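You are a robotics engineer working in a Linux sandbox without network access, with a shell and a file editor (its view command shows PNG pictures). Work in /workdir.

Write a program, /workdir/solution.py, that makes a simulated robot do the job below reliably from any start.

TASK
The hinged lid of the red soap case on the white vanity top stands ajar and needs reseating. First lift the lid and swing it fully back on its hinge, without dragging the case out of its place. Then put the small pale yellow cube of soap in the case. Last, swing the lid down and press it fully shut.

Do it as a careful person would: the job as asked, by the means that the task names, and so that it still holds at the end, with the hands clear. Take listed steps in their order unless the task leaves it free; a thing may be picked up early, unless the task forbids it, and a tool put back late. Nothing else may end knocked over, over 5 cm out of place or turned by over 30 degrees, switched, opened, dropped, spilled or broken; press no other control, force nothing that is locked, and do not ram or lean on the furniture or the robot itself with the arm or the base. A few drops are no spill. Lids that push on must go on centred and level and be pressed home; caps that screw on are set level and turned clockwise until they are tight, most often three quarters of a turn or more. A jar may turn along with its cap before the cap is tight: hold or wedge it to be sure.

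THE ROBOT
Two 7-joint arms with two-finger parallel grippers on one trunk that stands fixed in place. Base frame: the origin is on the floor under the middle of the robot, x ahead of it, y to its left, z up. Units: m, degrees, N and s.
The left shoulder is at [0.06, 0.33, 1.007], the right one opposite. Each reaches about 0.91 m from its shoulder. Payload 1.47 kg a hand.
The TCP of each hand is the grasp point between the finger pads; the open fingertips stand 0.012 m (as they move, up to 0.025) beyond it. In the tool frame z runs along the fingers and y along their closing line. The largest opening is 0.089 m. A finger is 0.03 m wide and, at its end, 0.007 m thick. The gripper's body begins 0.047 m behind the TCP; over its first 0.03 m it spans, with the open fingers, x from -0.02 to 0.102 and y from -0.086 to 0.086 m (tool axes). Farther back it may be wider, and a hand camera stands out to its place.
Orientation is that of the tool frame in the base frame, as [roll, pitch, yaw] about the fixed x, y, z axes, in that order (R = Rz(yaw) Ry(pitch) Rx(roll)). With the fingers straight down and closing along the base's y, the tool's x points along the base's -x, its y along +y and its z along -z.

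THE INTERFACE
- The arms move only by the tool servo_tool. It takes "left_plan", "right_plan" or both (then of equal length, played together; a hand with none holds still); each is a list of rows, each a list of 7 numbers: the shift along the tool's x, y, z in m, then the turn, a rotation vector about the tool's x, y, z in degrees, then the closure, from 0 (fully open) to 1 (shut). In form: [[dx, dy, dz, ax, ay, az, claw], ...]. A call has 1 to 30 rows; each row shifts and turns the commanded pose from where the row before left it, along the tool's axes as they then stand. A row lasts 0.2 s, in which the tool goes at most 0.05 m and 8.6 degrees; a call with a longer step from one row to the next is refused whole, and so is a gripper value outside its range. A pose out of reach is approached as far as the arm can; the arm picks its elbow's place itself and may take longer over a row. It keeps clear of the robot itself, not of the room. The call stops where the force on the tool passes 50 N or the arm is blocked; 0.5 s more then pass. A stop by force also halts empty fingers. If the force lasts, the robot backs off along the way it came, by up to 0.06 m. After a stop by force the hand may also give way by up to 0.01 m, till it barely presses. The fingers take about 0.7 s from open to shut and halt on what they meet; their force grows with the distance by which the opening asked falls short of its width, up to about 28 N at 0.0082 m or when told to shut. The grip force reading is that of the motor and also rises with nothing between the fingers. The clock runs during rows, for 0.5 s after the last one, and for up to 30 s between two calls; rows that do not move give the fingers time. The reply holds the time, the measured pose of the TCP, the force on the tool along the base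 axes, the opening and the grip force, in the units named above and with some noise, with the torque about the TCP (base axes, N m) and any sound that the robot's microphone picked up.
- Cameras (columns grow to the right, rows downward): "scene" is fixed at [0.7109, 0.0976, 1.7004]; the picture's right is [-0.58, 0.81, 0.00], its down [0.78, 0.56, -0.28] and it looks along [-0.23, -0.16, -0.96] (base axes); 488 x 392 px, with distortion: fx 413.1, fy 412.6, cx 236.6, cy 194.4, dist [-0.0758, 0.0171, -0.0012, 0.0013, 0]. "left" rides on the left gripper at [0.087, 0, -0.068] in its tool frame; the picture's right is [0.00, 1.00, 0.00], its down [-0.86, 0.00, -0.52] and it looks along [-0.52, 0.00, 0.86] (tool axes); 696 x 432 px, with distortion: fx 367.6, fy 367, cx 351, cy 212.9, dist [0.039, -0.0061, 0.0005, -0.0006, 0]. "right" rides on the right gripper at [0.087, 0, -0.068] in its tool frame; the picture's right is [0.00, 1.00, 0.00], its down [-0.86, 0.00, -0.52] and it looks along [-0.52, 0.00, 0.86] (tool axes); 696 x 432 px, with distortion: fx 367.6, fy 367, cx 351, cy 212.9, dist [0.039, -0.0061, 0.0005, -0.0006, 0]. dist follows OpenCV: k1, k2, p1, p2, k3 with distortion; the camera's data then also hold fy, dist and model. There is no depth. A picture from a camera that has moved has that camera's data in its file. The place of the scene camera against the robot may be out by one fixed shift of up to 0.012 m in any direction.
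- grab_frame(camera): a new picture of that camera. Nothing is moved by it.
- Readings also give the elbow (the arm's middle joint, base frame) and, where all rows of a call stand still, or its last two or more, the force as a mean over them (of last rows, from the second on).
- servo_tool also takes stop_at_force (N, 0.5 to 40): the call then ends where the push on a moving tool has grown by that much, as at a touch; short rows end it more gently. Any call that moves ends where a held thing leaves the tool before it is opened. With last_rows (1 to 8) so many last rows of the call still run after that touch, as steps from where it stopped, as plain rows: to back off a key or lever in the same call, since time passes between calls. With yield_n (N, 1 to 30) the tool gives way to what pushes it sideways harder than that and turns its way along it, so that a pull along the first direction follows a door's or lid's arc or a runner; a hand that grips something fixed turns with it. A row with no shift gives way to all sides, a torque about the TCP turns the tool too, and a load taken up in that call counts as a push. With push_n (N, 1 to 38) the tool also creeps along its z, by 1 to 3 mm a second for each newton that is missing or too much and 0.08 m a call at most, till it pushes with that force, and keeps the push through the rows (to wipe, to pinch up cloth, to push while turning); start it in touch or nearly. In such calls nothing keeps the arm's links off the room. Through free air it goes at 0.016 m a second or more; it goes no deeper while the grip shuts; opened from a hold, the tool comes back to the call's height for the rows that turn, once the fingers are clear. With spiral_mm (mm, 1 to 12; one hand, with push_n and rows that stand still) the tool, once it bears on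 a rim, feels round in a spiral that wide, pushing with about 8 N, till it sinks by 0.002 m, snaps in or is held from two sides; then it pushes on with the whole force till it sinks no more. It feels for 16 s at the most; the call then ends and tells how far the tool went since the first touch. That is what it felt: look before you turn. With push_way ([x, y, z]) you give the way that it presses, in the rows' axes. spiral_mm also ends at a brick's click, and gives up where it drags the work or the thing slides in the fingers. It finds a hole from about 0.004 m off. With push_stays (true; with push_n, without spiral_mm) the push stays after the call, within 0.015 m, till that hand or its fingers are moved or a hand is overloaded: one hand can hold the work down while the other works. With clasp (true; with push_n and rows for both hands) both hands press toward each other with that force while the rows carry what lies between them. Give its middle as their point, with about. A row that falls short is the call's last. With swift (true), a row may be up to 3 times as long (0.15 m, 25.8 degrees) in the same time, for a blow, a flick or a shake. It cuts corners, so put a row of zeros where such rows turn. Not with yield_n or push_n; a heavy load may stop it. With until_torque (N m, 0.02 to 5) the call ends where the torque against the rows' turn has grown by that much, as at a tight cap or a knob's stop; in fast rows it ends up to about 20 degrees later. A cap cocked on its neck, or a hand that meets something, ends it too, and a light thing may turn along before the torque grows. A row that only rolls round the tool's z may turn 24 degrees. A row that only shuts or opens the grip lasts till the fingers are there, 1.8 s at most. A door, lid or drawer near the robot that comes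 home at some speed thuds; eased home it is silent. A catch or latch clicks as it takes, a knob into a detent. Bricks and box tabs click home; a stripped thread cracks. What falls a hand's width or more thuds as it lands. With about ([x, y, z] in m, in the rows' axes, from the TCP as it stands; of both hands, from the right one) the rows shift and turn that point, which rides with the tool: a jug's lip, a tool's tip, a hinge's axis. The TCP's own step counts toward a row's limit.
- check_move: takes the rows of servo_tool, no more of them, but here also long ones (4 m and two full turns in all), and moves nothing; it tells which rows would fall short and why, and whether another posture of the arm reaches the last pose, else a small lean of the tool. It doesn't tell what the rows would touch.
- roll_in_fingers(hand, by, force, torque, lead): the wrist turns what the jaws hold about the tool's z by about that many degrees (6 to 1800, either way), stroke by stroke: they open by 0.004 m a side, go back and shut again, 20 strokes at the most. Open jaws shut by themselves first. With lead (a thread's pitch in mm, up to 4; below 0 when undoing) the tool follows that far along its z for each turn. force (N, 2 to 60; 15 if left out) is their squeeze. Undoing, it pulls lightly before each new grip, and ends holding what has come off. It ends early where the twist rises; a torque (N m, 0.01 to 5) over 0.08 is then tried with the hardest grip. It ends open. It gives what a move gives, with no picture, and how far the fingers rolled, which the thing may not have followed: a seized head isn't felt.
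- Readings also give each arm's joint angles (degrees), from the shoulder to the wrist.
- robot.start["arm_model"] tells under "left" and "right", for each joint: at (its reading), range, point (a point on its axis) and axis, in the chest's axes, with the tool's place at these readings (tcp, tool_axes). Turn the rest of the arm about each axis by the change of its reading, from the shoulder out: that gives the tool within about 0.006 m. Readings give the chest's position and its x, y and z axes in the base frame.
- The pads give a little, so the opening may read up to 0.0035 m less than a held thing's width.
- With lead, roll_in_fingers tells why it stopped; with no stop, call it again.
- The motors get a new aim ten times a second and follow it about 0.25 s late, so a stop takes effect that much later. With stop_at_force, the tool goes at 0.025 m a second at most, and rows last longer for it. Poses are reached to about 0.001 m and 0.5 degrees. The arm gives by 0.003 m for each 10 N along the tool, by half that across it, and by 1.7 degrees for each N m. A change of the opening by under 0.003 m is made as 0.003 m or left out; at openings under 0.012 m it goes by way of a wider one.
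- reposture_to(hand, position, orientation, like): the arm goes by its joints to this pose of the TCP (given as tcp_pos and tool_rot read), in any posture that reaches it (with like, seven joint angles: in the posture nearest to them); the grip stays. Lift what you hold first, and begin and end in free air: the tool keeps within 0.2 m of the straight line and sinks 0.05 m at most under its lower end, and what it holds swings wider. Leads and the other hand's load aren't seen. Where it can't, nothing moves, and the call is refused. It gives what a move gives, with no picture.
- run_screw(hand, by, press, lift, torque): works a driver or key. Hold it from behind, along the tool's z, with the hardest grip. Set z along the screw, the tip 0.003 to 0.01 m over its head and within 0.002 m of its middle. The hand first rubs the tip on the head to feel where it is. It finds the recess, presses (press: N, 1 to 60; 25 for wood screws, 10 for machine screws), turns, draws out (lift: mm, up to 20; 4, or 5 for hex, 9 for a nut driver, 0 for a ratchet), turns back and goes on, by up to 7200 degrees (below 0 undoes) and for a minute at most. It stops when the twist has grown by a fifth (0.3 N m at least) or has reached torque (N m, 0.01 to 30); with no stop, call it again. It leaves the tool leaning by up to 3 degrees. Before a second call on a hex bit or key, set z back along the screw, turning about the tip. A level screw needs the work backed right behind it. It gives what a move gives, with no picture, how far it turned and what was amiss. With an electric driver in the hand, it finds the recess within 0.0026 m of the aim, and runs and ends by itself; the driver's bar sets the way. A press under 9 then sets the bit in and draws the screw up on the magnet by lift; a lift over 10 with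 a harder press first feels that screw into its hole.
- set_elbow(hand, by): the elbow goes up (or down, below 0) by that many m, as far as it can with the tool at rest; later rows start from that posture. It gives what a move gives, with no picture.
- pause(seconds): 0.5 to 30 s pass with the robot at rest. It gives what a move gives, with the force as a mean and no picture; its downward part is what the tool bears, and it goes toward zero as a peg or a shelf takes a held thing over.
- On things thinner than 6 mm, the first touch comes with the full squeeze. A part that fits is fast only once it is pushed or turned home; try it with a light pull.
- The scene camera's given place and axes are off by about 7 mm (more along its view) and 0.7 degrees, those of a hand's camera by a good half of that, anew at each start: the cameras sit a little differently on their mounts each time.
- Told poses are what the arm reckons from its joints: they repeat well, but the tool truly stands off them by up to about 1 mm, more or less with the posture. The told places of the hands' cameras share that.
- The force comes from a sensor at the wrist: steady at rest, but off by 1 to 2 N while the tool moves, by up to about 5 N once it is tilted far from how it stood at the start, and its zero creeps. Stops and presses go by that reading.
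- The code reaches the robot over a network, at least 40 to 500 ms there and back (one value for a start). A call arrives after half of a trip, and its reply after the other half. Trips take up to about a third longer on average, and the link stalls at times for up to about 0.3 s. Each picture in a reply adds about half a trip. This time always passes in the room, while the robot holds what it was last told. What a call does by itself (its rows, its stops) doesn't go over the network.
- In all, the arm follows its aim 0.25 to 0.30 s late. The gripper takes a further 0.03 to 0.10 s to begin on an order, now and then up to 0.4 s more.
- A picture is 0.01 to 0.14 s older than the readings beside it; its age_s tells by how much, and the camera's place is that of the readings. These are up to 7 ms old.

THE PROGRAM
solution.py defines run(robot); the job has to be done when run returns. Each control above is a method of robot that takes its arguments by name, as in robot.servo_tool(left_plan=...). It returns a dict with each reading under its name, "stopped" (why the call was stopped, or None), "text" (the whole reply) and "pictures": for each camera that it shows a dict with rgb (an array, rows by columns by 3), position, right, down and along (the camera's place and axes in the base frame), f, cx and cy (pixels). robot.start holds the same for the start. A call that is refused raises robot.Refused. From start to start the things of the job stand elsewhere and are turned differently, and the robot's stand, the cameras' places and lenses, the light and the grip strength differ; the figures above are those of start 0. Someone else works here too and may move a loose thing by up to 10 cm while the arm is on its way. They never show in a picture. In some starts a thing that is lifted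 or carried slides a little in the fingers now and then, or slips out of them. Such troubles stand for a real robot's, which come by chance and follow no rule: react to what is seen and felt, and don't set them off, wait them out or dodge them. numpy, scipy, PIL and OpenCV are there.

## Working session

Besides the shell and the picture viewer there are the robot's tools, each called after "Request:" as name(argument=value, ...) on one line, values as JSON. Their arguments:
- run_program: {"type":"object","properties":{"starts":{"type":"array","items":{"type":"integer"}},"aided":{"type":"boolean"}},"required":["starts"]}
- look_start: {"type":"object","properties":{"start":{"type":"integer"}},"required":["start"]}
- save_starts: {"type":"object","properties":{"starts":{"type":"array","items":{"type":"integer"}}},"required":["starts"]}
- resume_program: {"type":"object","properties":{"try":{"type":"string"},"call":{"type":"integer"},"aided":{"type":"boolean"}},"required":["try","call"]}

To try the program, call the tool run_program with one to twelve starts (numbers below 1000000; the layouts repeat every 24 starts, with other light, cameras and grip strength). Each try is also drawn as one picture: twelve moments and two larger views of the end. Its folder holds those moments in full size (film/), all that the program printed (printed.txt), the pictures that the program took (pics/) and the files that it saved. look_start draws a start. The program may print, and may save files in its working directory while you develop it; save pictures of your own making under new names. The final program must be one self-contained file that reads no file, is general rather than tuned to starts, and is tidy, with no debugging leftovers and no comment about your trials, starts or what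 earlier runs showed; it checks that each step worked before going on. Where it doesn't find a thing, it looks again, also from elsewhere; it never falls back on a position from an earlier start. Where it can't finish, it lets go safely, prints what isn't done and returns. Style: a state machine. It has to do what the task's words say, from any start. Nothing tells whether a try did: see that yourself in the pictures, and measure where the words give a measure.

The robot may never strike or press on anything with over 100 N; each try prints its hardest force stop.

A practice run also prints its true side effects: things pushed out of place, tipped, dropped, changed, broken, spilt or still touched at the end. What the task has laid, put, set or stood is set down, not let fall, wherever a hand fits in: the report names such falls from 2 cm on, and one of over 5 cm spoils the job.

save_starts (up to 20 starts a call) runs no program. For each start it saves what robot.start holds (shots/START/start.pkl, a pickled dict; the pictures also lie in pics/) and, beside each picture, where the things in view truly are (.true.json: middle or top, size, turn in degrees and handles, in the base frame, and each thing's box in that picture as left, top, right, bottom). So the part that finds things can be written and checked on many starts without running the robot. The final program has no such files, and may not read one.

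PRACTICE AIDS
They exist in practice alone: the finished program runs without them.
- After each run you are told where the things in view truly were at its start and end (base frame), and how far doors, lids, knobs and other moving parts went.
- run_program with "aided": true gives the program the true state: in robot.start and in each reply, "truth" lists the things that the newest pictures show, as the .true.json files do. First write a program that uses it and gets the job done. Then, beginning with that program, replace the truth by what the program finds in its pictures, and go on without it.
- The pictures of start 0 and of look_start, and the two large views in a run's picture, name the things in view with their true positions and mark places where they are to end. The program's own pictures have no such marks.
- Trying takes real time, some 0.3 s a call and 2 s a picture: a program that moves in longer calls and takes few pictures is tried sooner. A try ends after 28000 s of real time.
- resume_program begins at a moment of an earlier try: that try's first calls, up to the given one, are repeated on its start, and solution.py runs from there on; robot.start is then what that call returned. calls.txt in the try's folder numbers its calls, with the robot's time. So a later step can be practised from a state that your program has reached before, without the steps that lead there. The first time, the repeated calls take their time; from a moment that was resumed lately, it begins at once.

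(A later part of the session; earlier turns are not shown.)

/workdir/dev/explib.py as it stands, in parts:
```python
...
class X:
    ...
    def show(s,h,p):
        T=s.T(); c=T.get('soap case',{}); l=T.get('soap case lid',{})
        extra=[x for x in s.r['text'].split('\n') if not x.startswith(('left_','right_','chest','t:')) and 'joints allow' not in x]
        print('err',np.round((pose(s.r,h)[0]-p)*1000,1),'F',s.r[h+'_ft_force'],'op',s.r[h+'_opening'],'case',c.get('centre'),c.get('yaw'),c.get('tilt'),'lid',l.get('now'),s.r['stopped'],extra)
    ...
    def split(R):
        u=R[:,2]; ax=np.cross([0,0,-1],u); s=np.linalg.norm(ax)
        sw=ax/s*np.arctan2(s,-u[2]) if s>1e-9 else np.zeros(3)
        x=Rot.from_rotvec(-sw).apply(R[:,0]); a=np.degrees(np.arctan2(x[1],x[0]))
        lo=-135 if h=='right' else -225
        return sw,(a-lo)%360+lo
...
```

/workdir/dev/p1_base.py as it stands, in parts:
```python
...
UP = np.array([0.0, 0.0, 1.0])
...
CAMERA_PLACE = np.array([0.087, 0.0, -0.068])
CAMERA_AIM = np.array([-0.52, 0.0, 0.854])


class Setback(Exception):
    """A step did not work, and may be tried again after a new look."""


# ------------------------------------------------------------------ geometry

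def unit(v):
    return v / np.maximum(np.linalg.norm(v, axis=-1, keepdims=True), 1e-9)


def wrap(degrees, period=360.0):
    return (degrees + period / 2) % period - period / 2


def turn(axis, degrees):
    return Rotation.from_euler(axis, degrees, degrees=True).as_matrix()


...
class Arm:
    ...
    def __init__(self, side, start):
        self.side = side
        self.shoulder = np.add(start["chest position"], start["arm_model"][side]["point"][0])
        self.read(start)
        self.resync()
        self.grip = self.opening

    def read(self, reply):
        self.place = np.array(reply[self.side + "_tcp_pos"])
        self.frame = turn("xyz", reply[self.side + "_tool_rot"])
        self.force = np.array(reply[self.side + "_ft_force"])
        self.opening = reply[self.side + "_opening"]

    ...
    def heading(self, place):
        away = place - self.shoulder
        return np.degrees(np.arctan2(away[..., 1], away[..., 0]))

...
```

Request:
run_program(starts=[11,12,13,14,19,20,21,22,23], aided=true)

```text
start 11: the program ran to its end; ended at 46 s after 23 calls; force stops 0; side effects: none; picture: runs/011_start11/film.png
truly, at the start (base frame, m): soap case lid middle [0.643, 0.156, 0.875], turned to 29.8 degrees (shut 0.0, open 130.0); soap cube middle [0.67, 0.068, 0.832], turned 81.0 degrees; soap case middle [0.642, 0.163, 0.836], turned -176.0 degrees; drinking glass middle [0.619, 0.39, 0.868], turned -90.0 degrees; brush head middle [0.728, 0.57, 1.032], turned to -0.0 degrees (shut 0.0, open 360.0); hair roller middle [0.739, 0.35, 0.851], turned -90.0 degrees; hair dryer middle [0.799, -0.171, 0.852], turned -90.0 degrees; hair roller middle [0.739, 0.41, 0.851], turned -90.0 degrees; hair dryer switch middle [0.794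, -0.212, 0.872], turned to -9.0 degrees (shut -9.0, open 9.0); tissue wad middle [0.608, 0.623, 0.834], turned -89.0 degrees; electric toothbrush middle [0.739, 0.57, 0.93], turned -90.0 degrees
truly, at the end (base frame, m): soap case lid middle [0.643, 0.156, 0.875], turned to 29.8 degrees (shut 0.0, open 130.0); soap cube middle [0.67, 0.068, 0.832], turned 81.0 degrees; soap case middle [0.642, 0.163, 0.836], turned -176.0 degrees; drinking glass middle [0.619, 0.39, 0.868], turned -90.0 degrees; brush head middle [0.728, 0.57, 1.032], turned to -0.0 degrees (shut 0.0, open 360.0)
truly, parts that move: soap case lid turns from 0 (shut) to 130 (open) degrees: 29.8 at the start, 29.8 to 29.8 on the way, 29.8 at the end; brush head turns from 0 (shut) to 360 (open) degrees: -0 at the start, -0 to -0 on the way, -0 at the end; hair dryer switch turns from -9 (shut) to 9 (open) degrees: -9 at the start, -9 to -9 on the way, -9 at the end; roller heater switch turns from -9 (shut) to 9 (open) degrees: -9 at the start, -9 to -9 on the way, -9 at the end; vaporiser switch turns from -9 (shut) to 9 (open) degrees: -9 at the start, -9 to -9 on the way, -9 at the end; toothbrush button slides from 0 (shut) to 3 (open) mm: -0 at the start, -0 to -0 on the way, -0 at the end; charger contact lid turns from 0 (shut) to 100 (open) degrees: 100 at the start, 100 to 100 on the way, 100 at the end; vanity top right drawer slides from 0 (shut) to 362 (open) mm: 0 at the start, 0 to 0 on the way, 0 at the end
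3.4 [18.0, -53.7, -18.9, 138.8, 8.6, 42.3, -29.4] [ 0. -0. -0.]
6.6 [18.0, -53.7, -19.0, 138.9, 8.6, 42.2, -29.2] [ 0. -0. -0.]
[  8. -61. -29.  60. -17.  42. -66.] [ 41.  33.  13. 139.  10.  73.  68.]

start 12: the program ran to its end; ended at 53 s after 23 calls; force stops 0; side effects: none; picture: runs/011_start12/film.png
truly, at the start (base frame, m): soap case lid middle [0.542, 0.154, 0.875], turned to 29.8 degrees (shut 0.0, open 130.0); soap cube middle [0.786, -0.006, 0.832], turned 47.0 degrees; soap case middle [0.543, 0.147, 0.836], turned 12.0 degrees; drinking glass middle [0.569, 0.29, 0.868], turned -90.0 degrees; hair roller middle [0.689, 0.25, 0.851], turned -90.0 degrees; hair roller middle [0.689, 0.31, 0.851], turned -90.0 degrees; tissue wad middle [0.558, 0.523, 0.834], turned -89.0 degrees
truly, at the end (base frame, m): soap case lid middle [0.542, 0.154, 0.875], turned to 29.8 degrees (shut 0.0, open 130.0); soap cube middle [0.786, -0.006, 0.832], turned 47.0 degrees; soap case middle [0.543, 0.147, 0.836], turned 12.0 degrees; drinking glass middle [0.569, 0.29, 0.868], turned -90.0 degrees; electric toothbrush middle [0.689, 0.47, 0.93], turned -90.0 degrees
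truly, parts that move: soap case lid turns from 0 (shut) to 130 (open) degrees: 29.8 at the start, 29.8 to 29.8 on the way, 29.8 at the end; brush head turns from 0 (shut) to 360 (open) degrees: -0 at the start, -0 to -0 on the way, -0 at the end; toothbrush button slides from 0 (shut) to 3 (open) mm: -0 at the start, -0 to -0 on the way, -0 at the end; roller heater switch turns from -9 (shut) to 9 (open) degrees: -9 at the start, -9 to -9 on the way, -9 at the end; vaporiser switch turns from -9 (shut) to 9 (open) degrees: -9 at the start, -9 to -9 on the way, -9 at the end; charger contact lid turns from 0 (shut) to 100 (open) degrees: 100 at the start, 100 to 100 on the way, 100 at the end; hair dryer switch turns from -9 (shut) to 9 (open) degrees: -9 at the start, -9 to -9 on the way, -9 at the end
3.3 [17.9, -53.9, -19.0, 139.1, 8.7, 42.2, -29.5] [-0. -0. -0.]
6.5 [18.1, -53.8, -19.1, 138.9, 8.4, 42.4, -29.2] [-0.  0. -0.]
[  1. -51. -13.  57. -10.  44. -67.] [ 43.  37.  14. 138.  25.  82.  67.]

start 13: the program ran to its end; ended at 48 s after 23 calls; force stops 0; side effects: none; picture: runs/011_start13/film.png
truly, at the start (base frame, m): soap case lid middle [0.626, 0.089, 0.875], turned to 29.8 degrees (shut 0.0, open 130.0); soap cube middle [0.777, 0.071, 0.832], turned -9.0 degrees; soap case middle [0.633, 0.087, 0.836], turned 72.0 degrees; drinking glass middle [0.569, 0.34, 0.868], turned -90.0 degrees; hair roller middle [0.689, 0.3, 0.851], turned -90.0 degrees; hair roller middle [0.689, 0.36, 0.851], turned -90.0 degrees; hair dryer middle [0.749, -0.22, 0.852], turned -90.0 degrees
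truly, at the end (base frame, m): soap case lid middle [0.626, 0.089, 0.875], turned to 29.8 degrees (shut 0.0, open 130.0); soap cube middle [0.777, 0.071, 0.832], turned -9.0 degrees; soap case middle [0.633, 0.087, 0.836], turned 72.0 degrees; drinking glass middle [0.569, 0.34, 0.868], turned -90.0 degrees
truly, parts that move: soap case lid turns from 0 (shut) to 130 (open) degrees: 29.8 at the start, 29.8 to 29.8 on the way, 29.8 at the end; brush head turns from 0 (shut) to 360 (open) degrees: -0 at the start, -0 to -0 on the way, -0 at the end; toothbrush button slides from 0 (shut) to 3 (open) mm: -0 at the start, -0 to -0 on the way, -0 at the end; roller heater switch turns from -9 (shut) to 9 (open) degrees: -9 at the start, -9 to -9 on the way, -9 at the end; vaporiser switch turns from -9 (shut) to 9 (open) degrees: -9 at the start, -9 to -9 on the way, -9 at the end; charger contact lid turns from 0 (shut) to 100 (open) degrees: 100 at the start, 100 to 100 on the way, 100 at the end; hair dryer switch turns from -9 (shut) to 9 (open) degrees: -9 at the start, -9 to -9 on the way, -9 at the end
3.3 [18.1, -53.9, -19.1, 139.1, 8.6, 42.1, -29.6] [-0.  0. -1.]
6.4 [18.2, -53.9, -19.3, 139.0, 8.5, 42.3, -29.6] [-0.  0. -1.]
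[ 10. -61. -29.  63. -18.  43. -66.] [ 40.  37.  21. 138.  11.  74.  69.]

start 14: the program ran to its end; ended at 50 s after 23 calls; force stops 0; side effects: none; picture: runs/011_start14/film.png
truly, at the start (base frame, m): soap case lid middle [0.704, -0.047, 0.875], turned to 29.8 degrees (shut 0.0, open 130.0); soap cube middle [0.775, 0.086, 0.832], turned 2.0 degrees; soap case middle [0.706, -0.04, 0.836], turned 166.0 degrees; drinking glass middle [0.569, 0.34, 0.868], turned -90.0 degrees; hair roller middle [0.689, 0.3, 0.851], turned -90.0 degrees; hair roller middle [0.689, 0.36, 0.851], turned -90.0 degrees; mosquito mat middle [0.749, 0.17, 0.822], turned -90.0 degrees; mosquito mat middle [0.749, 0.12, 0.822], turned -75.0 degrees; hair dryer middle [0.749, -0.221, 0.852], turned -90.0 degrees; roller heater switch middle [0.794, 0.265, 0.845], turned to -9.0 degrees (shut -9.0, open 9.0)
truly, at the end (base frame, m): soap case lid middle [0.704, -0.047, 0.875], turned to 29.8 degrees (shut 0.0, open 130.0); soap cube middle [0.775, 0.086, 0.832], turned 2.0 degrees; soap case middle [0.706, -0.04, 0.836], turned 166.0 degrees; drinking glass middle [0.569, 0.34, 0.868], turned -90.0 degrees
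truly, parts that move: soap case lid turns from 0 (shut) to 130 (open) degrees: 29.8 at the start, 29.8 to 29.8 on the way, 29.8 at the end; roller heater switch turns from -9 (shut) to 9 (open) degrees: -9 at the start, -9 to -9 on the way, -9 at the end; toothbrush button slides from 0 (shut) to 3 (open) mm: -0 at the start, -0 to -0 on the way, -0 at the end; brush head turns from 0 (shut) to 360 (open) degrees: -0 at the start, -0 to -0 on the way, -0 at the end; charger contact lid turns from 0 (shut) to 100 (open) degrees: 100 at the start, 100 to 100 on the way, 100 at the end; vaporiser switch turns from -9 (shut) to 9 (open) degrees: -9 at the start, -9 to -9 on the way, -9 at the end; hair dryer switch turns from -9 (shut) to 9 (open) degrees: -9 at the start, -9 to -9 on the way, -9 at the end; vanity top right drawer slides from 0 (shut) to 362 (open) mm: 0 at the start, 0 to 0 on the way, 0 at the end
3.3 [17.8, -53.6, -18.9, 138.7, 8.5, 42.6, -29.3] [ 0.  0. -0.]
6.4 [18.2, -53.9, -19.2, 138.9, 8.4, 42.3, -29.4] [ 0. -0.  0.]
[  7. -61. -29.  63. -19.  44. -69.] [ 37.  36.  30. 138.  17.  75.  69.]

start 19: the program ran to its end; ended at 53 s after 23 calls; force stops 0; side effects: none; picture: runs/011_start19/film.png
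truly, at the start (base frame, m): soap case lid middle [0.672, 0.266, 0.875], turned to 29.8 degrees (shut 0.0, open 130.0); soap cube middle [0.526, -0.053, 0.832], turned 86.0 degrees; soap case middle [0.671, 0.273, 0.836], turned -175.0 degrees; drinking glass middle [0.569, 0.39, 0.868], turned -90.0 degrees; tissue wad middle [0.557, 0.623, 0.834], turned -89.0 degrees; hair roller middle [0.689, 0.41, 0.851], turned -90.0 degrees; hair roller middle [0.689, 0.35, 0.851], turned -90.0 degrees; electric toothbrush middle [0.689, 0.57, 0.93], turned -90.0 degrees; hair dryer middle [0.749, -0.17, 0.852], turned -90.0 degrees; hair dryer switch middle [0.744, -0.212, 0.872], turned to -9.0 degrees (shut -9.0, open 9.0)
truly, at the end (base frame, m): soap case lid middle [0.672, 0.266, 0.875], turned to 29.8 degrees (shut 0.0, open 130.0); soap cube middle [0.526, -0.053, 0.832], turned 86.0 degrees; soap case middle [0.671, 0.273, 0.836], turned -175.0 degrees; drinking glass middle [0.569, 0.39, 0.868], turned -90.0 degrees
truly, parts that move: soap case lid turns from 0 (shut) to 130 (open) degrees: 29.8 at the start, 29.8 to 29.8 on the way, 29.8 at the end; hair dryer switch turns from -9 (shut) to 9 (open) degrees: -9 at the start, -9 to -9 on the way, -9 at the end; roller heater switch turns from -9 (shut) to 9 (open) degrees: -9 at the start, -9 to -9 on the way, -9 at the end; toothbrush button slides from 0 (shut) to 3 (open) mm: -0 at the start, -0 to -0 on the way, -0 at the end; vaporiser switch turns from -9 (shut) to 9 (open) degrees: -9 at the start, -9 to -9 on the way, -9 at the end; charger contact lid turns from 0 (shut) to 100 (open) degrees: 100 at the start, 100 to 100 on the way, 100 at the end; brush head turns from 0 (shut) to 360 (open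) degrees: -0 at the start, -0 to -0 on the way, -0 at the end; vanity top right drawer slides from 0 (shut) to 362 (open) mm: 0 at the start, 0 to 0 on the way, 0 at the end
4.4 [18.2, -53.9, -19.1, 139.0, 8.3, 42.3, -29.3] [ 0. -0. -1.]
7.4 [18.3, -53.8, -19.3, 138.8, 8.3, 42.4, -29.4] [ 0. -0.  0.]
[  1. -56. -23.  57. -16.  42. -67.] [ 44.  40.  15. 139.  28.  73.  66.]

start 20: the program ran to its end; ended at 47 s after 23 calls; force stops 0; side effects: none; picture: runs/011_start20/film.png
truly, at the start (base frame, m): soap case lid middle [0.55, 0.085, 0.875], turned to 29.8 degrees (shut 0.0, open 130.0); soap cube middle [0.538, 0.174, 0.832], turned 146.0 degrees; soap case middle [0.546, 0.08, 0.836], turned -38.0 degrees; drinking glass middle [0.569, 0.34, 0.868], turned -90.0 degrees; hair roller middle [0.689, 0.3, 0.851], turned -90.0 degrees; hair roller middle [0.689, 0.36, 0.851], turned -90.0 degrees; tissue wad middle [0.558, 0.573, 0.834], turned -89.0 degrees
truly, at the end (base frame, m): soap case lid middle [0.55, 0.085, 0.875], turned to 29.8 degrees (shut 0.0, open 130.0); soap cube middle [0.538, 0.174, 0.832], turned 146.0 degrees; soap case middle [0.546, 0.08, 0.836], turned -38.0 degrees; drinking glass middle [0.569, 0.34, 0.868], turned -90.0 degrees
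truly, parts that move: soap case lid turns from 0 (shut) to 130 (open) degrees: 29.8 at the start, 29.8 to 29.8 on the way, 29.8 at the end; brush head turns from 0 (shut) to 360 (open) degrees: -0 at the start, -0 to -0 on the way, -0 at the end; toothbrush button slides from 0 (shut) to 3 (open) mm: -0 at the start, -0 to -0 on the way, -0 at the end; roller heater switch turns from -9 (shut) to 9 (open) degrees: -9 at the start, -9 to -9 on the way, -9 at the end; vaporiser switch turns from -9 (shut) to 9 (open) degrees: -9 at the start, -9 to -9 on the way, -9 at the end; charger contact lid turns from 0 (shut) to 100 (open) degrees: 100 at the start, 100 to 100 on the way, 100 at the end; hair dryer switch turns from -9 (shut) to 9 (open) degrees: -9 at the start, -9 to -9 on the way, -9 at the end; vanity top middle drawer slides from 0 (shut) to 362 (open) mm: 0 at the start, 0 to 0 on the way, 0 at the end
2.9 [19.8, -54.1, -20.1, 138.6, 6.3, 42.5, -27.7] [0. 0. 0.]
5.9 [18.1, -53.7, -18.9, 138.7, 8.2, 42.4, -29.1] [-0.  1.  0.]
[  1. -60. -29.  75. -16.  42. -66.] [ 40.  20.  13. 139.   8.  75.  67.]

start 21: the program ran to its end; ended at 50 s after 23 calls; force stops 0; side effects: none; picture: runs/011_start21/film.png
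truly, at the start (base frame, m): soap case lid middle [0.691, -0.115, 0.875], turned to 29.8 degrees (shut 0.0, open 130.0); soap cube middle [0.735, -0.016, 0.832], turned -63.0 degrees; soap case middle [0.686, -0.11, 0.836], turned -135.0 degrees; drinking glass middle [0.569, 0.29, 0.868], turned -90.0 degrees
truly, at the end (base frame, m): soap case lid middle [0.691, -0.115, 0.875], turned to 29.8 degrees (shut 0.0, open 130.0); soap cube middle [0.735, -0.016, 0.832], turned -63.0 degrees; soap case middle [0.686, -0.11, 0.836], turned -135.0 degrees; drinking glass middle [0.569, 0.29, 0.868], turned -90.0 degrees; electric toothbrush middle [0.689, 0.47, 0.93], turned -90.0 degrees
truly, parts that move: soap case lid turns from 0 (shut) to 130 (open) degrees: 29.8 at the start, 29.8 to 29.8 on the way, 29.8 at the end; toothbrush button slides from 0 (shut) to 3 (open) mm: -0 at the start, -0 to -0 on the way, -0 at the end; brush head turns from 0 (shut) to 360 (open) degrees: -0 at the start, -0 to -0 on the way, -0 at the end; charger contact lid turns from 0 (shut) to 100 (open) degrees: 100 at the start, 100 to 100 on the way, 100 at the end; vaporiser switch turns from -9 (shut) to 9 (open) degrees: -9 at the start, -9 to -9 on the way, -9 at the end; roller heater switch turns from -9 (shut) to 9 (open) degrees: -9 at the start, -9 to -9 on the way, -9 at the end; hair dryer switch turns from -9 (shut) to 9 (open) degrees: -9 at the start, -9 to -9 on the way, -9 at the end; vanity top right drawer slides from 0 (shut) to 362 (open) mm: 0 at the start, 0 to 0 on the way, 0 at the end
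3.1 [17.9, -53.6, -19.0, 138.8, 8.6, 42.5, -29.4] [-0.  1. -0.]
6.1 [17.9, -53.7, -19.1, 138.8, 8.9, 42.3, -29.9] [ 0. -1.  0.]
[ -3. -53. -29.  58. -24.  43. -70.] [ 35.  42.  32. 139.  32.  80.  71.]

start 22: the program ran to its end; ended at 48 s after 23 calls; force stops 0; side effects: none; picture: runs/011_start22/film.png
truly, at the start (base frame, m): soap case lid middle [0.617, -0.058, 0.875], turned to 29.8 degrees (shut 0.0, open 130.0); soap cube middle [0.657, 0.151, 0.832], turned -20.0 degrees; soap case middle [0.623, -0.061, 0.836], turned 66.0 degrees; drinking glass middle [0.569, 0.29, 0.868], turned -90.0 degrees; hair roller middle [0.689, 0.25, 0.851], turned -90.0 degrees
truly, at the end (base frame, m): soap case lid middle [0.617, -0.058, 0.875], turned to 29.8 degrees (shut 0.0, open 130.0); soap cube middle [0.657, 0.151, 0.832], turned -20.0 degrees; soap case middle [0.623, -0.061, 0.836], turned 66.0 degrees; drinking glass middle [0.569, 0.29, 0.868], turned -90.0 degrees; electric toothbrush middle [0.689, 0.47, 0.93], turned -90.0 degrees; hair roller middle [0.689, 0.31, 0.851], turned -90.0 degrees
truly, parts that move: soap case lid turns from 0 (shut) to 130 (open) degrees: 29.8 at the start, 29.8 to 29.8 on the way, 29.8 at the end; toothbrush button slides from 0 (shut) to 3 (open) mm: -0 at the start, -0 to -0 on the way, -0 at the end; brush head turns from 0 (shut) to 360 (open) degrees: -0 at the start, -0 to -0 on the way, -0 at the end; vaporiser switch turns from -9 (shut) to 9 (open) degrees: -9 at the start, -9 to -9 on the way, -9 at the end; charger contact lid turns from 0 (shut) to 100 (open) degrees: 100 at the start, 100 to 100 on the way, 100 at the end; roller heater switch turns from -9 (shut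) to 9 (open) degrees: -9 at the start, -9 to -9 on the way, -9 at the end; hair dryer switch turns from -9 (shut) to 9 (open) degrees: -9 at the start, -9 to -9 on the way, -9 at the end
3.0 [17.4, -53.6, -18.7, 138.8, 9.3, 42.5, -29.8] [-0.  0.  1.]
6.0 [18.3, -53.8, -19.3, 138.7, 8.5, 42.6, -29.4] [-0. -0.  0.]
[ -4. -60. -28.  73. -19.  43. -68.] [ 35.  26.  36. 139.  18.  74.  71.]

start 23: the program ran to its end; ended at 54 s after 23 calls; force stops 0; side effects: none; picture: runs/011_start23/film.png
truly, at the start (base frame, m): soap case lid middle [0.617, 0.123, 0.875], turned to 29.8 degrees (shut 0.0, open 130.0); soap cube middle [0.55, 0.24, 0.832], turned -130.0 degrees; soap case middle [0.624, 0.122, 0.836], turned 80.0 degrees; hair dryer middle [0.749, -0.17, 0.852], turned -90.0 degrees; hair dryer switch middle [0.744, -0.212, 0.872], turned to -9.0 degrees (shut -9.0, open 9.0); drinking glass middle [0.569, 0.39, 0.868], turned -90.0 degrees; mosquito mat middle [0.749, 0.17, 0.822], turned -75.0 degrees
truly, at the end (base frame, m): soap case lid middle [0.617, 0.123, 0.875], turned to 29.8 degrees (shut 0.0, open 130.0); soap cube middle [0.55, 0.24, 0.832], turned -130.0 degrees; soap case middle [0.624, 0.122, 0.836], turned 80.0 degrees; brush head middle [0.678, 0.57, 1.032], turned to -0.0 degrees (shut 0.0, open 360.0); drinking glass middle [0.569, 0.39, 0.868], turned -90.0 degrees
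truly, parts that move: soap case lid turns from 0 (shut) to 130 (open) degrees: 29.8 at the start, 29.8 to 29.8 on the way, 29.8 at the end; hair dryer switch turns from -9 (shut) to 9 (open) degrees: -9 at the start, -9 to -9 on the way, -9 at the end; brush head turns from 0 (shut) to 360 (open) degrees: -0 at the start, -0 to -0 on the way, -0 at the end; roller heater switch turns from -9 (shut) to 9 (open) degrees: -9 at the start, -9 to -9 on the way, -9 at the end; vaporiser switch turns from -9 (shut) to 9 (open) degrees: -9 at the start, -9 to -9 on the way, -9 at the end; charger contact lid turns from 0 (shut) to 100 (open) degrees: 100 at the start, 100 to 100 on the way, 100 at the end; toothbrush button slides from 0 (shut) to 3 (open) mm: -0 at the start, -0 to -0 on the way, -0 at the end
3.0 [17.7, -53.8, -18.8, 139.0, 8.8, 42.2, -29.7] [-0.  1. -0.]
6.3 [18.2, -53.7, -19.1, 138.7, 8.3, 42.4, -29.3] [0. 0. 0.]
[ -9. -61. -30.  57. -18.  44. -66.] [ 40.  33.  17. 139.  15.  75.  69.]
```

```bash
cd /workdir && grep -ho '"model": "[a-z_]*"' -r shots runs --include=*.json | sort | uniq -c; cat > dev/p2_things.py <<'E'


# ------------------------------------------------------------------ the things

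def rounded_slab(half_x, half_y, flat_z, round_z, fillet):
    """Corners of a slab with rounded upright edges, one face of which has a fillet all round."""
    arc = np.radians(np.concatenate([np.linspace(0, 90, 5) + 90 * k for k in range(4)]))
    middles = np.repeat([(1, 1), (-1, 1), (-1, -1), (1, -1)], 5, 0) * (np.array([half_x, half_y]) - CASE_CORNER)
    inward = np.sign(flat_z - round_z) * fillet
    rings = [(0, flat_z)] + [(fillet * (1 - np.cos(t)), round_z + inward * (1 - np.sin(t))) for t in (0, 0.8, np.pi / 2)]
    return np.vstack([np.c_[middles + (CASE_CORNER - inset) * np.c_[np.cos(arc), np.sin(arc)], np.full(20, z)]
                      for inset, z in rings])


def box_corners(low, high):
    return np.array([(x, y, z) for x in (low[0], high[0]) for y in (low[1], high[1]) for z in (low[2], high[2])])


def box_distance(points, low, high):
    """Distance from a box, below 0 inside it."""
    beyond = np.maximum(np.subtract(low, points), np.subtract(points, high))
    return np.linalg.norm(np.maximum(beyond, 0), axis=-1) + np.minimum(beyond.max(-1), 0)


class Thing:
    """Something that stands on the vanity. Its pose begins with the middle of its foot and its heading."""

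    def __init__(self, pose):
        self.pose = np.array(pose, float)
        self.foot, self.heading = self.pose[:3], self.pose[3]
        self.axes = turn("z", self.heading)

    def world(self, points):
        return self.foot + np.asarray(points) @ self.axes.T

    def local(self, points):
        return (points - self.foot) @ self.axes


class Case(Thing):
    """The soap case: x toward its front, y along the hinge. The pose ends with the lid's angle."""

    SEEN_WIDTH = 0.088
    HINGE = np.array([-CASE_HALF_DEPTH, 0.0, 0.033])
    TAB = ((LID_LENGTH - 0.005, -0.012, 0.0), (LID_LENGTH + 0.007, 0.012, 0.004))
    TUB_CORNERS = rounded_slab(CASE_HALF_DEPTH, CASE_HALF_LENGTH, CASE_HEIGHT, 0.0, 0.005)
    LID_CORNERS = rounded_slab(CASE_HALF_DEPTH, CASE_HALF_LENGTH, 0.0, LID_THICKNESS, 0.004) + [CASE_HALF_DEPTH, 0, 0]

    @property
    def lid(self):
        return self.pose[4]

    @property
    def middle(self):
        return self.foot + 0.025 * UP

    def lid_axes(self, angle):
        """Columns: away from the hinge, along it, and out of the lid's top."""
        return self.axes @ turn("y", -angle)

    def on_lid(self, points, angle):
        return self.world(self.HINGE) + np.asarray(points) @ self.lid_axes(angle).T

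    def parts(self):
        return [self.world(self.TUB_CORNERS), self.on_lid(self.LID_CORNERS, self.lid),
                self.on_lid(box_corners(*self.TAB), self.lid)]

    @staticmethod
    def beyond_rim(local):
        """How far points in the case's own axes lie outside its outline, seen from above."""
        core = np.array([CASE_HALF_DEPTH, CASE_HALF_LENGTH]) - CASE_CORNER
        return box_distance(local[..., :2], -core, core) - CASE_CORNER

    def wall_distance(self, points):
        local = self.local(points)
        across = np.abs(self.beyond_rim(local) + CASE_WALL / 2) - CASE_WALL / 2
        return np.hypot(np.maximum(across, 0), np.maximum(local[..., 2] - CASE_HEIGHT, 0))

    def lid_distance(self, points, angle):
        local = (points - self.world(self.HINGE)) @ self.lid_axes(angle)
        slab = box_distance(local, (0, -CASE_HALF_LENGTH, 0), (LID_LENGTH, CASE_HALF_LENGTH, LID_THICKNESS))
        return np.minimum(slab, box_distance(local, *self.TAB))

    def distance(self, points):
        return np.minimum(self.wall_distance(points), self.lid_distance(points, self.lid))

    @staticmethod
    def paint(view):
        """Which pixels are red, and a shade that rises from there to the vanity top."""
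        red, green, blue = np.moveaxis(view.rgb, -1, 0)
        rest = np.maximum(green, blue)
        mask = (red > 1.55 * rest + 6) & (np.abs(green - blue) < 0.25 * (red - rest) + 4)
        return mask, np.minimum(green, blue) / 25


class Cube(Thing):
    """The cube of soap."""

    SEEN_WIDTH = 0.033
    BOX = ((-CUBE_WIDTH / 2, -CUBE_WIDTH / 2, 0.0), (CUBE_WIDTH / 2, CUBE_WIDTH / 2, CUBE_HEIGHT))

    @property
    def middle(self):
        return self.foot + CUBE_HEIGHT / 2 * UP

    def parts(self):
        return [self.world(box_corners(*self.BOX))]

    def distance(self, points):
        return box_distance(self.local(points), *self.BOX)

    @staticmethod
    def paint(view):
        """Which pixels are pale yellow, and a shade that rises from there to the vanity top."""
        red, green, blue = np.moveaxis(cv2.GaussianBlur(view.rgb, (0, 0), 0.8) / view.white, -1, 0)
        whiteness = blue / ((red + green) / 2 + 0.03)
        mask = (whiteness > 0.55) & (whiteness < 0.865) & (np.abs(red - green) < 0.16 * green) & (green > 0.3)
        return mask, whiteness / 0.06
E
cat > dev/p3_vision.py <<'E'


# ------------------------------------------------------------------ seeing

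class View:
    """A picture freed of distortion. `mount` is the shift and turn by which its camera sits off."""

    def __init__(self, camera, picture, mount):
        self.camera, self.mount = camera, mount
        self.position = np.array(picture["position"], float)
        self.axes = np.array([picture[name] for name in ("right", "down", "along")], float)
        self.focal = np.array([picture["f"], picture.get("fy", picture["f"])], float)
        self.centre = np.array([picture["cx"], picture["cy"]], float)
        lens = np.r_[np.c_[np.diag(self.focal), self.centre], [UP]]
        rgb = cv2.undistort(np.asarray(picture["rgb"], np.float32), lens, np.array(picture.get("dist", np.zeros(5))))
        self.rgb = cv2.GaussianBlur(rgb, (0, 0), 0.6)
        self.white = self._white()

    def _white(self):
        """The colour of the vanity top: that of the brighter and greyer pixels."""
        pixels = self.rgb[::4, ::4].reshape(-1, 3) + 1
        pixels = pixels[pixels.min(1) >= np.percentile(pixels.min(1), 60)]
        tint = pixels[:, 2] / pixels[:, 1]
        return np.median(pixels[tint >= np.percentile(tint, 30)], 0)

    def depth(self, points):
        return (points - self.position) @ self.axes[2]

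    def project(self, points, nudge=0.0):
        mount = self.mount + nudge
        local = (points - self.position) @ self.axes.T - mount[:3]
        local = local + np.cross(local, mount[3:])
        return self.centre + self.focal * local[..., :2] / np.maximum(local[..., 2:], 1e-3)

    def ray(self, pixel):
        local = np.r_[(pixel - self.centre) / self.focal, 1.0]
        return self.position + self.mount[:3] @ self.axes, unit((local - np.cross(local, self.mount[3:])) @ self.axes)

    def sample(self, layer, points):
        """What a layer of the picture holds where the points show; 0 outside the picture."""
        column, row = np.moveaxis(np.rint(self.project(points)).astype(int), -1, 0)
        inside = (column >= 0) & (column < layer.shape[1]) & (row >= 0) & (row < layer.shape[0])
        return np.where(inside, layer[row * inside, column * inside], 0)

    def silhouette(self, thing):
        mask = np.zeros(self.rgb.shape[:2], np.uint8)
        for part in thing.parts():
            if self.depth(part).min() > 0.02:
                cv2.fillConvexPoly(mask, cv2.convexHull(np.rint(self.project(part)).astype(np.int32)), 1)
        return mask > 0


class Patch:
    """A patch of a thing's colour in one view."""

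    def __init__(self, view, contour, shade):
        self.view, self.contour, self.shade = view, contour[:, 0].astype(float), shade
        moments = cv2.moments(contour)
        self.origin, self.sight = view.ray(np.array([moments["m10"], moments["m01"]]) / moments["m00"])
        self.spread = np.sqrt(moments["m00"]) / view.focal[0] * (self.sight @ view.axes[2]) ** 1.5

    @classmethod
    def all_in(cls, views, kind):
        patches = []
        for view in views:
            mask, shade = kind.paint(view)
            mask = cv2.morphologyEx(mask.astype(np.uint8), cv2.MORPH_CLOSE, np.ones((3, 3)))
            mask = cv2.morphologyEx(mask, cv2.MORPH_OPEN, np.ones((3, 3)))
            contours = cv2.findContours(mask, cv2.RETR_EXTERNAL, cv2.CHAIN_APPROX_NONE)[0]
            patches += [cls(view, contour, shade) for contour in contours if cv2.contourArea(contour) > 50]
        return patches

    def could_be(self, kind, point):
        """Whether it lies where, and is as large as, such a thing at that point would show."""
        reach = (point - self.origin) @ self.sight
        off = np.linalg.norm(self.origin + reach * self.sight - point)
        return off < 0.4 * kind.SEEN_WIDTH + 0.015 * reach and 0.6 < self.spread * reach / kind.SEEN_WIDTH < 1.45

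    def outline(self):
        """Where it borders on the vanity top, to a fraction of a pixel."""
        smooth = ndimage.gaussian_filter1d(self.contour, 2, axis=0, mode="wrap")
        outward = unit(np.roll(smooth, -1, 0) - np.roll(smooth, 1, 0))[:, ::-1] * [-1, 1]
        steps = np.arange(-3.5, 4.6, 0.5)
        across = smooth[:, None] + outward[:, None] * steps[:, None]
        shade = ndimage.map_coordinates(self.shade, [across[..., 1], across[..., 0]], order=1)
        rise = np.gradient(shade, axis=1)
        rise = np.maximum(rise - 0.5 * rise.max(1, keepdims=True), 0) + 1e-9
        points = smooth + outward * (rise @ steps / rise.sum(1))[:, None]
        points = points[shade[:, -2:].mean(1) - shade[:, :2].mean(1) > 1]
        return points[::1 + len(points) // 150]


def crossing(patches):
    """The point nearest to the patches' lines of sight."""
    across = [np.eye(3) - np.outer(patch.sight, patch.sight) for patch in patches]
    return np.linalg.solve(sum(across) + 1e-9 * np.eye(3), sum(a @ p.origin for a, p in zip(across, patches)))


def showing(patches, kind, point):
    """Of each view, the largest patch that could be such a thing at that point."""
    fitting = sorted((p for p in patches if p.could_be(kind, point)), key=lambda p: p.spread)
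    return list({patch.view: patch for patch in fitting}.values())


def misfit(pixels, sizes, points):
    """For outline points: their distance from the projected parts, and the edge that is nearest."""
    found, first = [], 0
    for size in sizes:
        start = first + cv2.convexHull(pixels[first:first + size].astype(np.float32), returnPoints=False)[:, 0]
        end, first = np.roll(start, -1), first + size
        normals = unit(pixels[end] - pixels[start])[:, ::-1] * [1, -1]
        distances = points @ normals.T - np.sum(pixels[start] * normals, 1)
        edge = distances.argmax(1)
        found.append(np.c_[distances.max(1), start[edge], end[edge], normals[edge]])
    found = np.array(found)
    found = found[found[..., 0].argmin(0), np.arange(len(points))]
    start, end = found[:, 1].astype(int), found[:, 2].astype(int)
    edge = pixels[end] - pixels[start]
    share = np.clip(np.sum((points - pixels[start]) * edge, 1) / (np.sum(edge * edge, 1) + 1e-9), 0, 1)
    return found[:, 0], start, end, share, found[:, 3:]


def fit(guess, outlines, leeway, calibrate=False, rounds=10):
    """Move a thing, within its leeway, till its silhouettes lie on the outlines; (view, points) each.

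    Returns it with the share of the outlines that it explains, and its pose's uncertainty.
    With `calibrate` the cameras' mounts are adjusted too.
    """
    kind, pose, count = type(guess), guess.pose.copy(), len(guess.pose)
    mounts = {view.camera: view.mount for view, _ in outlines if calibrate}
    columns = {camera: count + 6 * k for k, camera in enumerate(mounts)}
    spread = np.concatenate([leeway] + [np.repeat(MOUNT_PLAY[camera], 3) for camera in mounts])
    steps = np.array([1e-4, 1e-4, 1e-4, 0.1, 0.1])[:count]
    for tolerance in np.geomspace(8.0, 1.0, rounds):
        parts = kind(pose).parts()
        corners, sizes = np.vstack(parts), [len(part) for part in parts]
        moved = np.array([np.vstack(kind(pose + step).parts()) for step in np.diag(steps)])
        normal = np.diag(spread ** -2.0)
        pull = -normal @ np.concatenate([pose - guess.pose, *mounts.values()])
        misses = []
        for view, points in outlines:
            pixels = view.project(corners)
            miss, start, end, share, normals = misfit(pixels, sizes, points)
            rates = np.zeros((len(spread), *pixels.shape))
            rates[:count] = (view.project(moved) - pixels) / steps[:, None, None]
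            for k in range(6 if calibrate else 0):
                rates[columns[view.camera] + k] = (view.project(corners, 1e-4 * np.eye(6)[k]) - pixels) / 1e-4
            slope = np.sum((rates[:, start] + share[:, None] * (rates[:, end] - rates[:, start])) * normals, -1)
            weight = 20 / len(points) / (1 + (miss / tolerance) ** 2)
            normal += (slope * weight) @ slope.T
            pull += (slope * weight) @ miss
            misses.append(miss)
        change = np.linalg.solve(normal, pull)
        pose += change[:count]
        for camera, mount in mounts.items():
            mount += change[columns[camera]:columns[camera] + 6]
    explained = np.mean(np.exp(-(np.concatenate(misses) / 2.0) ** 2))
    return kind(pose), explained, np.sqrt(np.diag(np.linalg.inv(normal)))[:count]


def outlines_of(patches):
    traced = [(patch.view, patch.outline()) for patch in patches]
    return [(view, points) for view, points in traced if len(points) >= 15]
E
python - <<'E'
s=open('/workdir/dev/p1_base.py').read()
s=s.replace("""CAMERA_AIM = np.array([-0.52, 0.0, 0.854])
""","""CAMERA_AIM = np.array([-0.52, 0.0, 0.854])
MOUNT_PLAY = {"left": (0.003, 0.006), "right": (0.003, 0.006), "scene": (0.010, 0.012)}

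# The case and the soap (m, degrees).
CASE_HALF_DEPTH, CASE_HALF_LENGTH, CASE_HEIGHT, CASE_CORNER, CASE_WALL = 0.034, 0.050, 0.032, 0.012, 0.003
LID_LENGTH, LID_THICKNESS, LID_STOP = 0.068, 0.010, 130.0
CUBE_WIDTH, CUBE_HEIGHT = 0.027, 0.024
""")
open('/workdir/dev/p1_base.py','w').write(s)
E
cat > dev/lib.py <<'E'
import glob,pickle,time,os
_parts=sorted(glob.glob('/workdir/dev/p[0-9]_*.py'))
exec(compile(''.join(open(p).read() for p in _parts),'sol','exec'))
def surveys():
    out={}
    for p in sorted(glob.glob('/workdir/runs/01[01]_start*/survey.pkl')):
        out[int(p.split('start')[1].split('/')[0])]=p
    return dict(sorted(out.items()))
def load(p):
    d=pickle.load(open(p,'rb'))
    mounts={c:np.zeros(6) for c in ('left','right','scene')}
    views=[View(k,v,mounts[k]) for k,v in d['pics']]
    T=d['truth']; c=T['soap case']; q=T['soap cube']
    return d,views,mounts,Case([*c['centre'][:2],0.82,c['yaw']-90,29.8]),Cube([*q['centre'][:2],0.82,q['yaw']])
E
cat > dev/t_case.py <<'E'
from lib import *
for s,p in surveys().items():
    d,views,mounts,tc,tq=load(p); t0=time.time()
    P=Patch.all_in(views[:6],Case)
    best=max((showing(P,Case,crossing([a,b])) for a in P for b in P if a.view is not b.view and abs(a.sight@b.sight)<0.99),key=len)
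    pt=crossing(best)
    P=showing(Patch.all_in(views[3:],Case),Case,pt); O=outlines_of(P)
    res=[fit(Case([*(pt-0.028*UP),h,30]),O,[.05,.05,.05,60,40],rounds=6) for h in range(0,360,45)]
    res.sort(key=lambda r:-r[1])
    c,e,sd=fit(res[0][0],O,[.05,.05,.05,60,40],True,12)
    print(s,len(best),np.round((pt-tc.foot)*1000),len(O),np.round([r[1] for r in res[:4]],2),'%.2f'%e,np.round((c.foot-tc.foot)*1000,1),np.round([wrap(c.heading-tc.heading),c.lid-29.8],1),np.round(sd*[1e3,1e3,1e3,1,1],1),'%.1fs'%(time.time()-t0))
E
cd dev && python t_case.py
```

```text
    463 "model": "radial"
0 6 [ 5. -9. 28.] 10 [0.31 0.24 0.21 0.19] 0.88 [ 1.8  0.6 -0.2] [0.1 1.3] [0.3 0.2 0.8 0.3 0.4] 0.3s
1 6 [-0.  4. 34.] 11 [0.51 0.38 0.34 0.27] 0.85 [0.2 0.8 0.9] [0.4 1.2] [0.2 0.2 0.7 0.2 0.6] 0.3s
2 6 [ 6.  5. 25.] 10 [0.52 0.5  0.35 0.28] 0.81 [1.3 0.3 2.9] [0.1 2.1] [0.3 0.2 0.7 0.3 0.7] 0.3s
3 6 [-6.  2. 39.] 11 [0.45 0.32 0.18 0.16] 0.86 [ 0.1 -0.  -1.1] [-0.4  2.2] [0.2 0.2 0.7 0.2 0.4] 0.3s
4 6 [-9. -2. 39.] 10 [0.29 0.26 0.25 0.17] 0.84 [ 0.8 -0.1  3.8] [0.  1.9] [0.3 0.2 0.7 0.3 0.5] 0.3s
5 6 [-5.  1. 34.] 9 [0.52 0.5  0.36 0.31] 0.86 [-1.  -1.   3.4] [-0.1  1.1] [0.3 0.3 0.7 0.4 0.6] 0.3s
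6 6 [ 3. -3. 26.] 9 [0.47 0.46 0.31 0.3 ] 0.89 [ 0.2 -0.4  0.6] [0.1 1.4] [0.2 0.2 0.7 0.3 0.6] 0.3s
7 6 [-7.  1. 34.] 11 [0.36 0.21 0.16 0.15] 0.79 [-0.8 -0.5  1.2] [0.5 1.7] [0.2 0.2 0.7 0.2 0.6] 0.3s
8 6 [-3.  7. 33.] 10 [0.51 0.42 0.28 0.27] 0.87 [ 0.6 -0.  -0.4] [0.1 1.5] [0.2 0.2 0.7 0.3 0.5] 0.3s
9 5 [ 3.  2. 26.] 10 [0.43 0.37 0.2  0.19] 0.88 [ 0.3 -0.9  0.5] [-0.2  1.6] [0.3 0.2 0.8 0.3 0.5] 0.3s
10 5 [-0.  8. 41.] 10 [0.49 0.42 0.35 0.29] 0.86 [-0.   0.6  1.4] [-0.3  2.1] [0.2 0.2 0.7 0.3 0.4] 0.4s
11 6 [-5.  3. 25.] 11 [0.51 0.31 0.21 0.19] 0.83 [ 1.8  1.  -2.5] [-0.1  1.8] [0.3 0.2 0.7 0.2 0.5] 0.3s
12 6 [ 4. -3. 24.] 9 [0.46 0.33 0.28 0.26] 0.88 [-0.2  0.   0.5] [0.1 2.2] [0.2 0.2 0.7 0.3 0.6] 0.3s
13 6 [-2. -2. 24.] 11 [0.62 0.47 0.29 0.26] 0.81 [-0.1 -0.6  1.4] [0.3 2.3] [0.2 0.2 0.7 0.2 0.3] 0.4s
14 5 [ 6. -2. 30.] 11 [0.65 0.34 0.32 0.25] 0.88 [-1.2 -0.3  1.8] [-0.   1.5] [0.3 0.2 0.7 0.2 0.4] 0.3s
19 6 [-7. -0. 38.] 9 [0.27 0.21 0.21 0.21] 0.90 [ 0.2 -0.8 -0. ] [0.2 1.5] [0.2 0.2 0.6 0.3 0.6] 0.3s
20 6 [-3.  2. 38.] 11 [0.38 0.26 0.18 0.17] 0.84 [-0.7  1.2  3.4] [0.2 1.5] [0.2 0.2 0.7 0.3 0.5] 0.3s
21 6 [14.  0. 13.] 11 [0.51 0.33 0.24 0.17] 0.84 [ 0.6 -1.4 -0.3] [0.1 1.4] [0.3 0.2 0.8 0.3 0.4] 0.3s
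22 6 [ 2. -3. 29.] 9 [0.5  0.49 0.28 0.28] 0.88 [ 0.6 -1.   0.6] [-0.1  2.9] [0.2 0.2 0.7 0.3 0.6] 0.3s
23 6 [ 9.  3. 27.] 10 [0.33 0.26 0.23 0.19] 0.81 [ 0.1  1.2 -1.1] [-0.1  2. ] [0.2 0.2 0.7 0.3 0.6] 0.3s
```

```bash
cd /workdir/dev && cat > t_ov.py <<'E'
from lib import *
import sys
ims=[]
for s in map(int,sys.argv[1:]):
    d,views,mounts,tc,tq=load(surveys()[s])
    P=showing(Patch.all_in(views[3:],Case),Case,tc.middle); O=outlines_of(P)
    c,e,sd=fit(tc,O,[.05,.05,.05,60,40],True,12)
    for v,pts in O[2:10]:
        m=v.project(c.middle); Z=3; H=75
        M=np.array([[Z,0,H*Z-Z*m[0]],[0,Z,H*Z-Z*m[1]]])
        im=cv2.warpAffine(np.clip(v.rgb[...,::-1],0,255).astype(np.uint8),M,(2*H*Z,2*H*Z),flags=cv2.INTER_CUBIC)
        for part in c.parts():
            px=v.project(part)*Z+M[:,2]
            cv2.polylines(im,[cv2.convexHull((px*16).astype(np.int32))],True,(0,255,0),1,cv2.LINE_AA,4)
        for p in pts*Z+M[:,2]: cv2.circle(im,tuple((p*16).astype(int)),16,(255,0,0),-1,cv2.LINE_AA,4)
        ims.append(im)
while len(ims)%4: ims.append(ims[0]*0)
cv2.imwrite('../view/a.png',np.vstack([np.hstack(ims[i:i+4]) for i in range(0,len(ims),4)]))
E
python t_ov.py 13
```

```text
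(no output)
```

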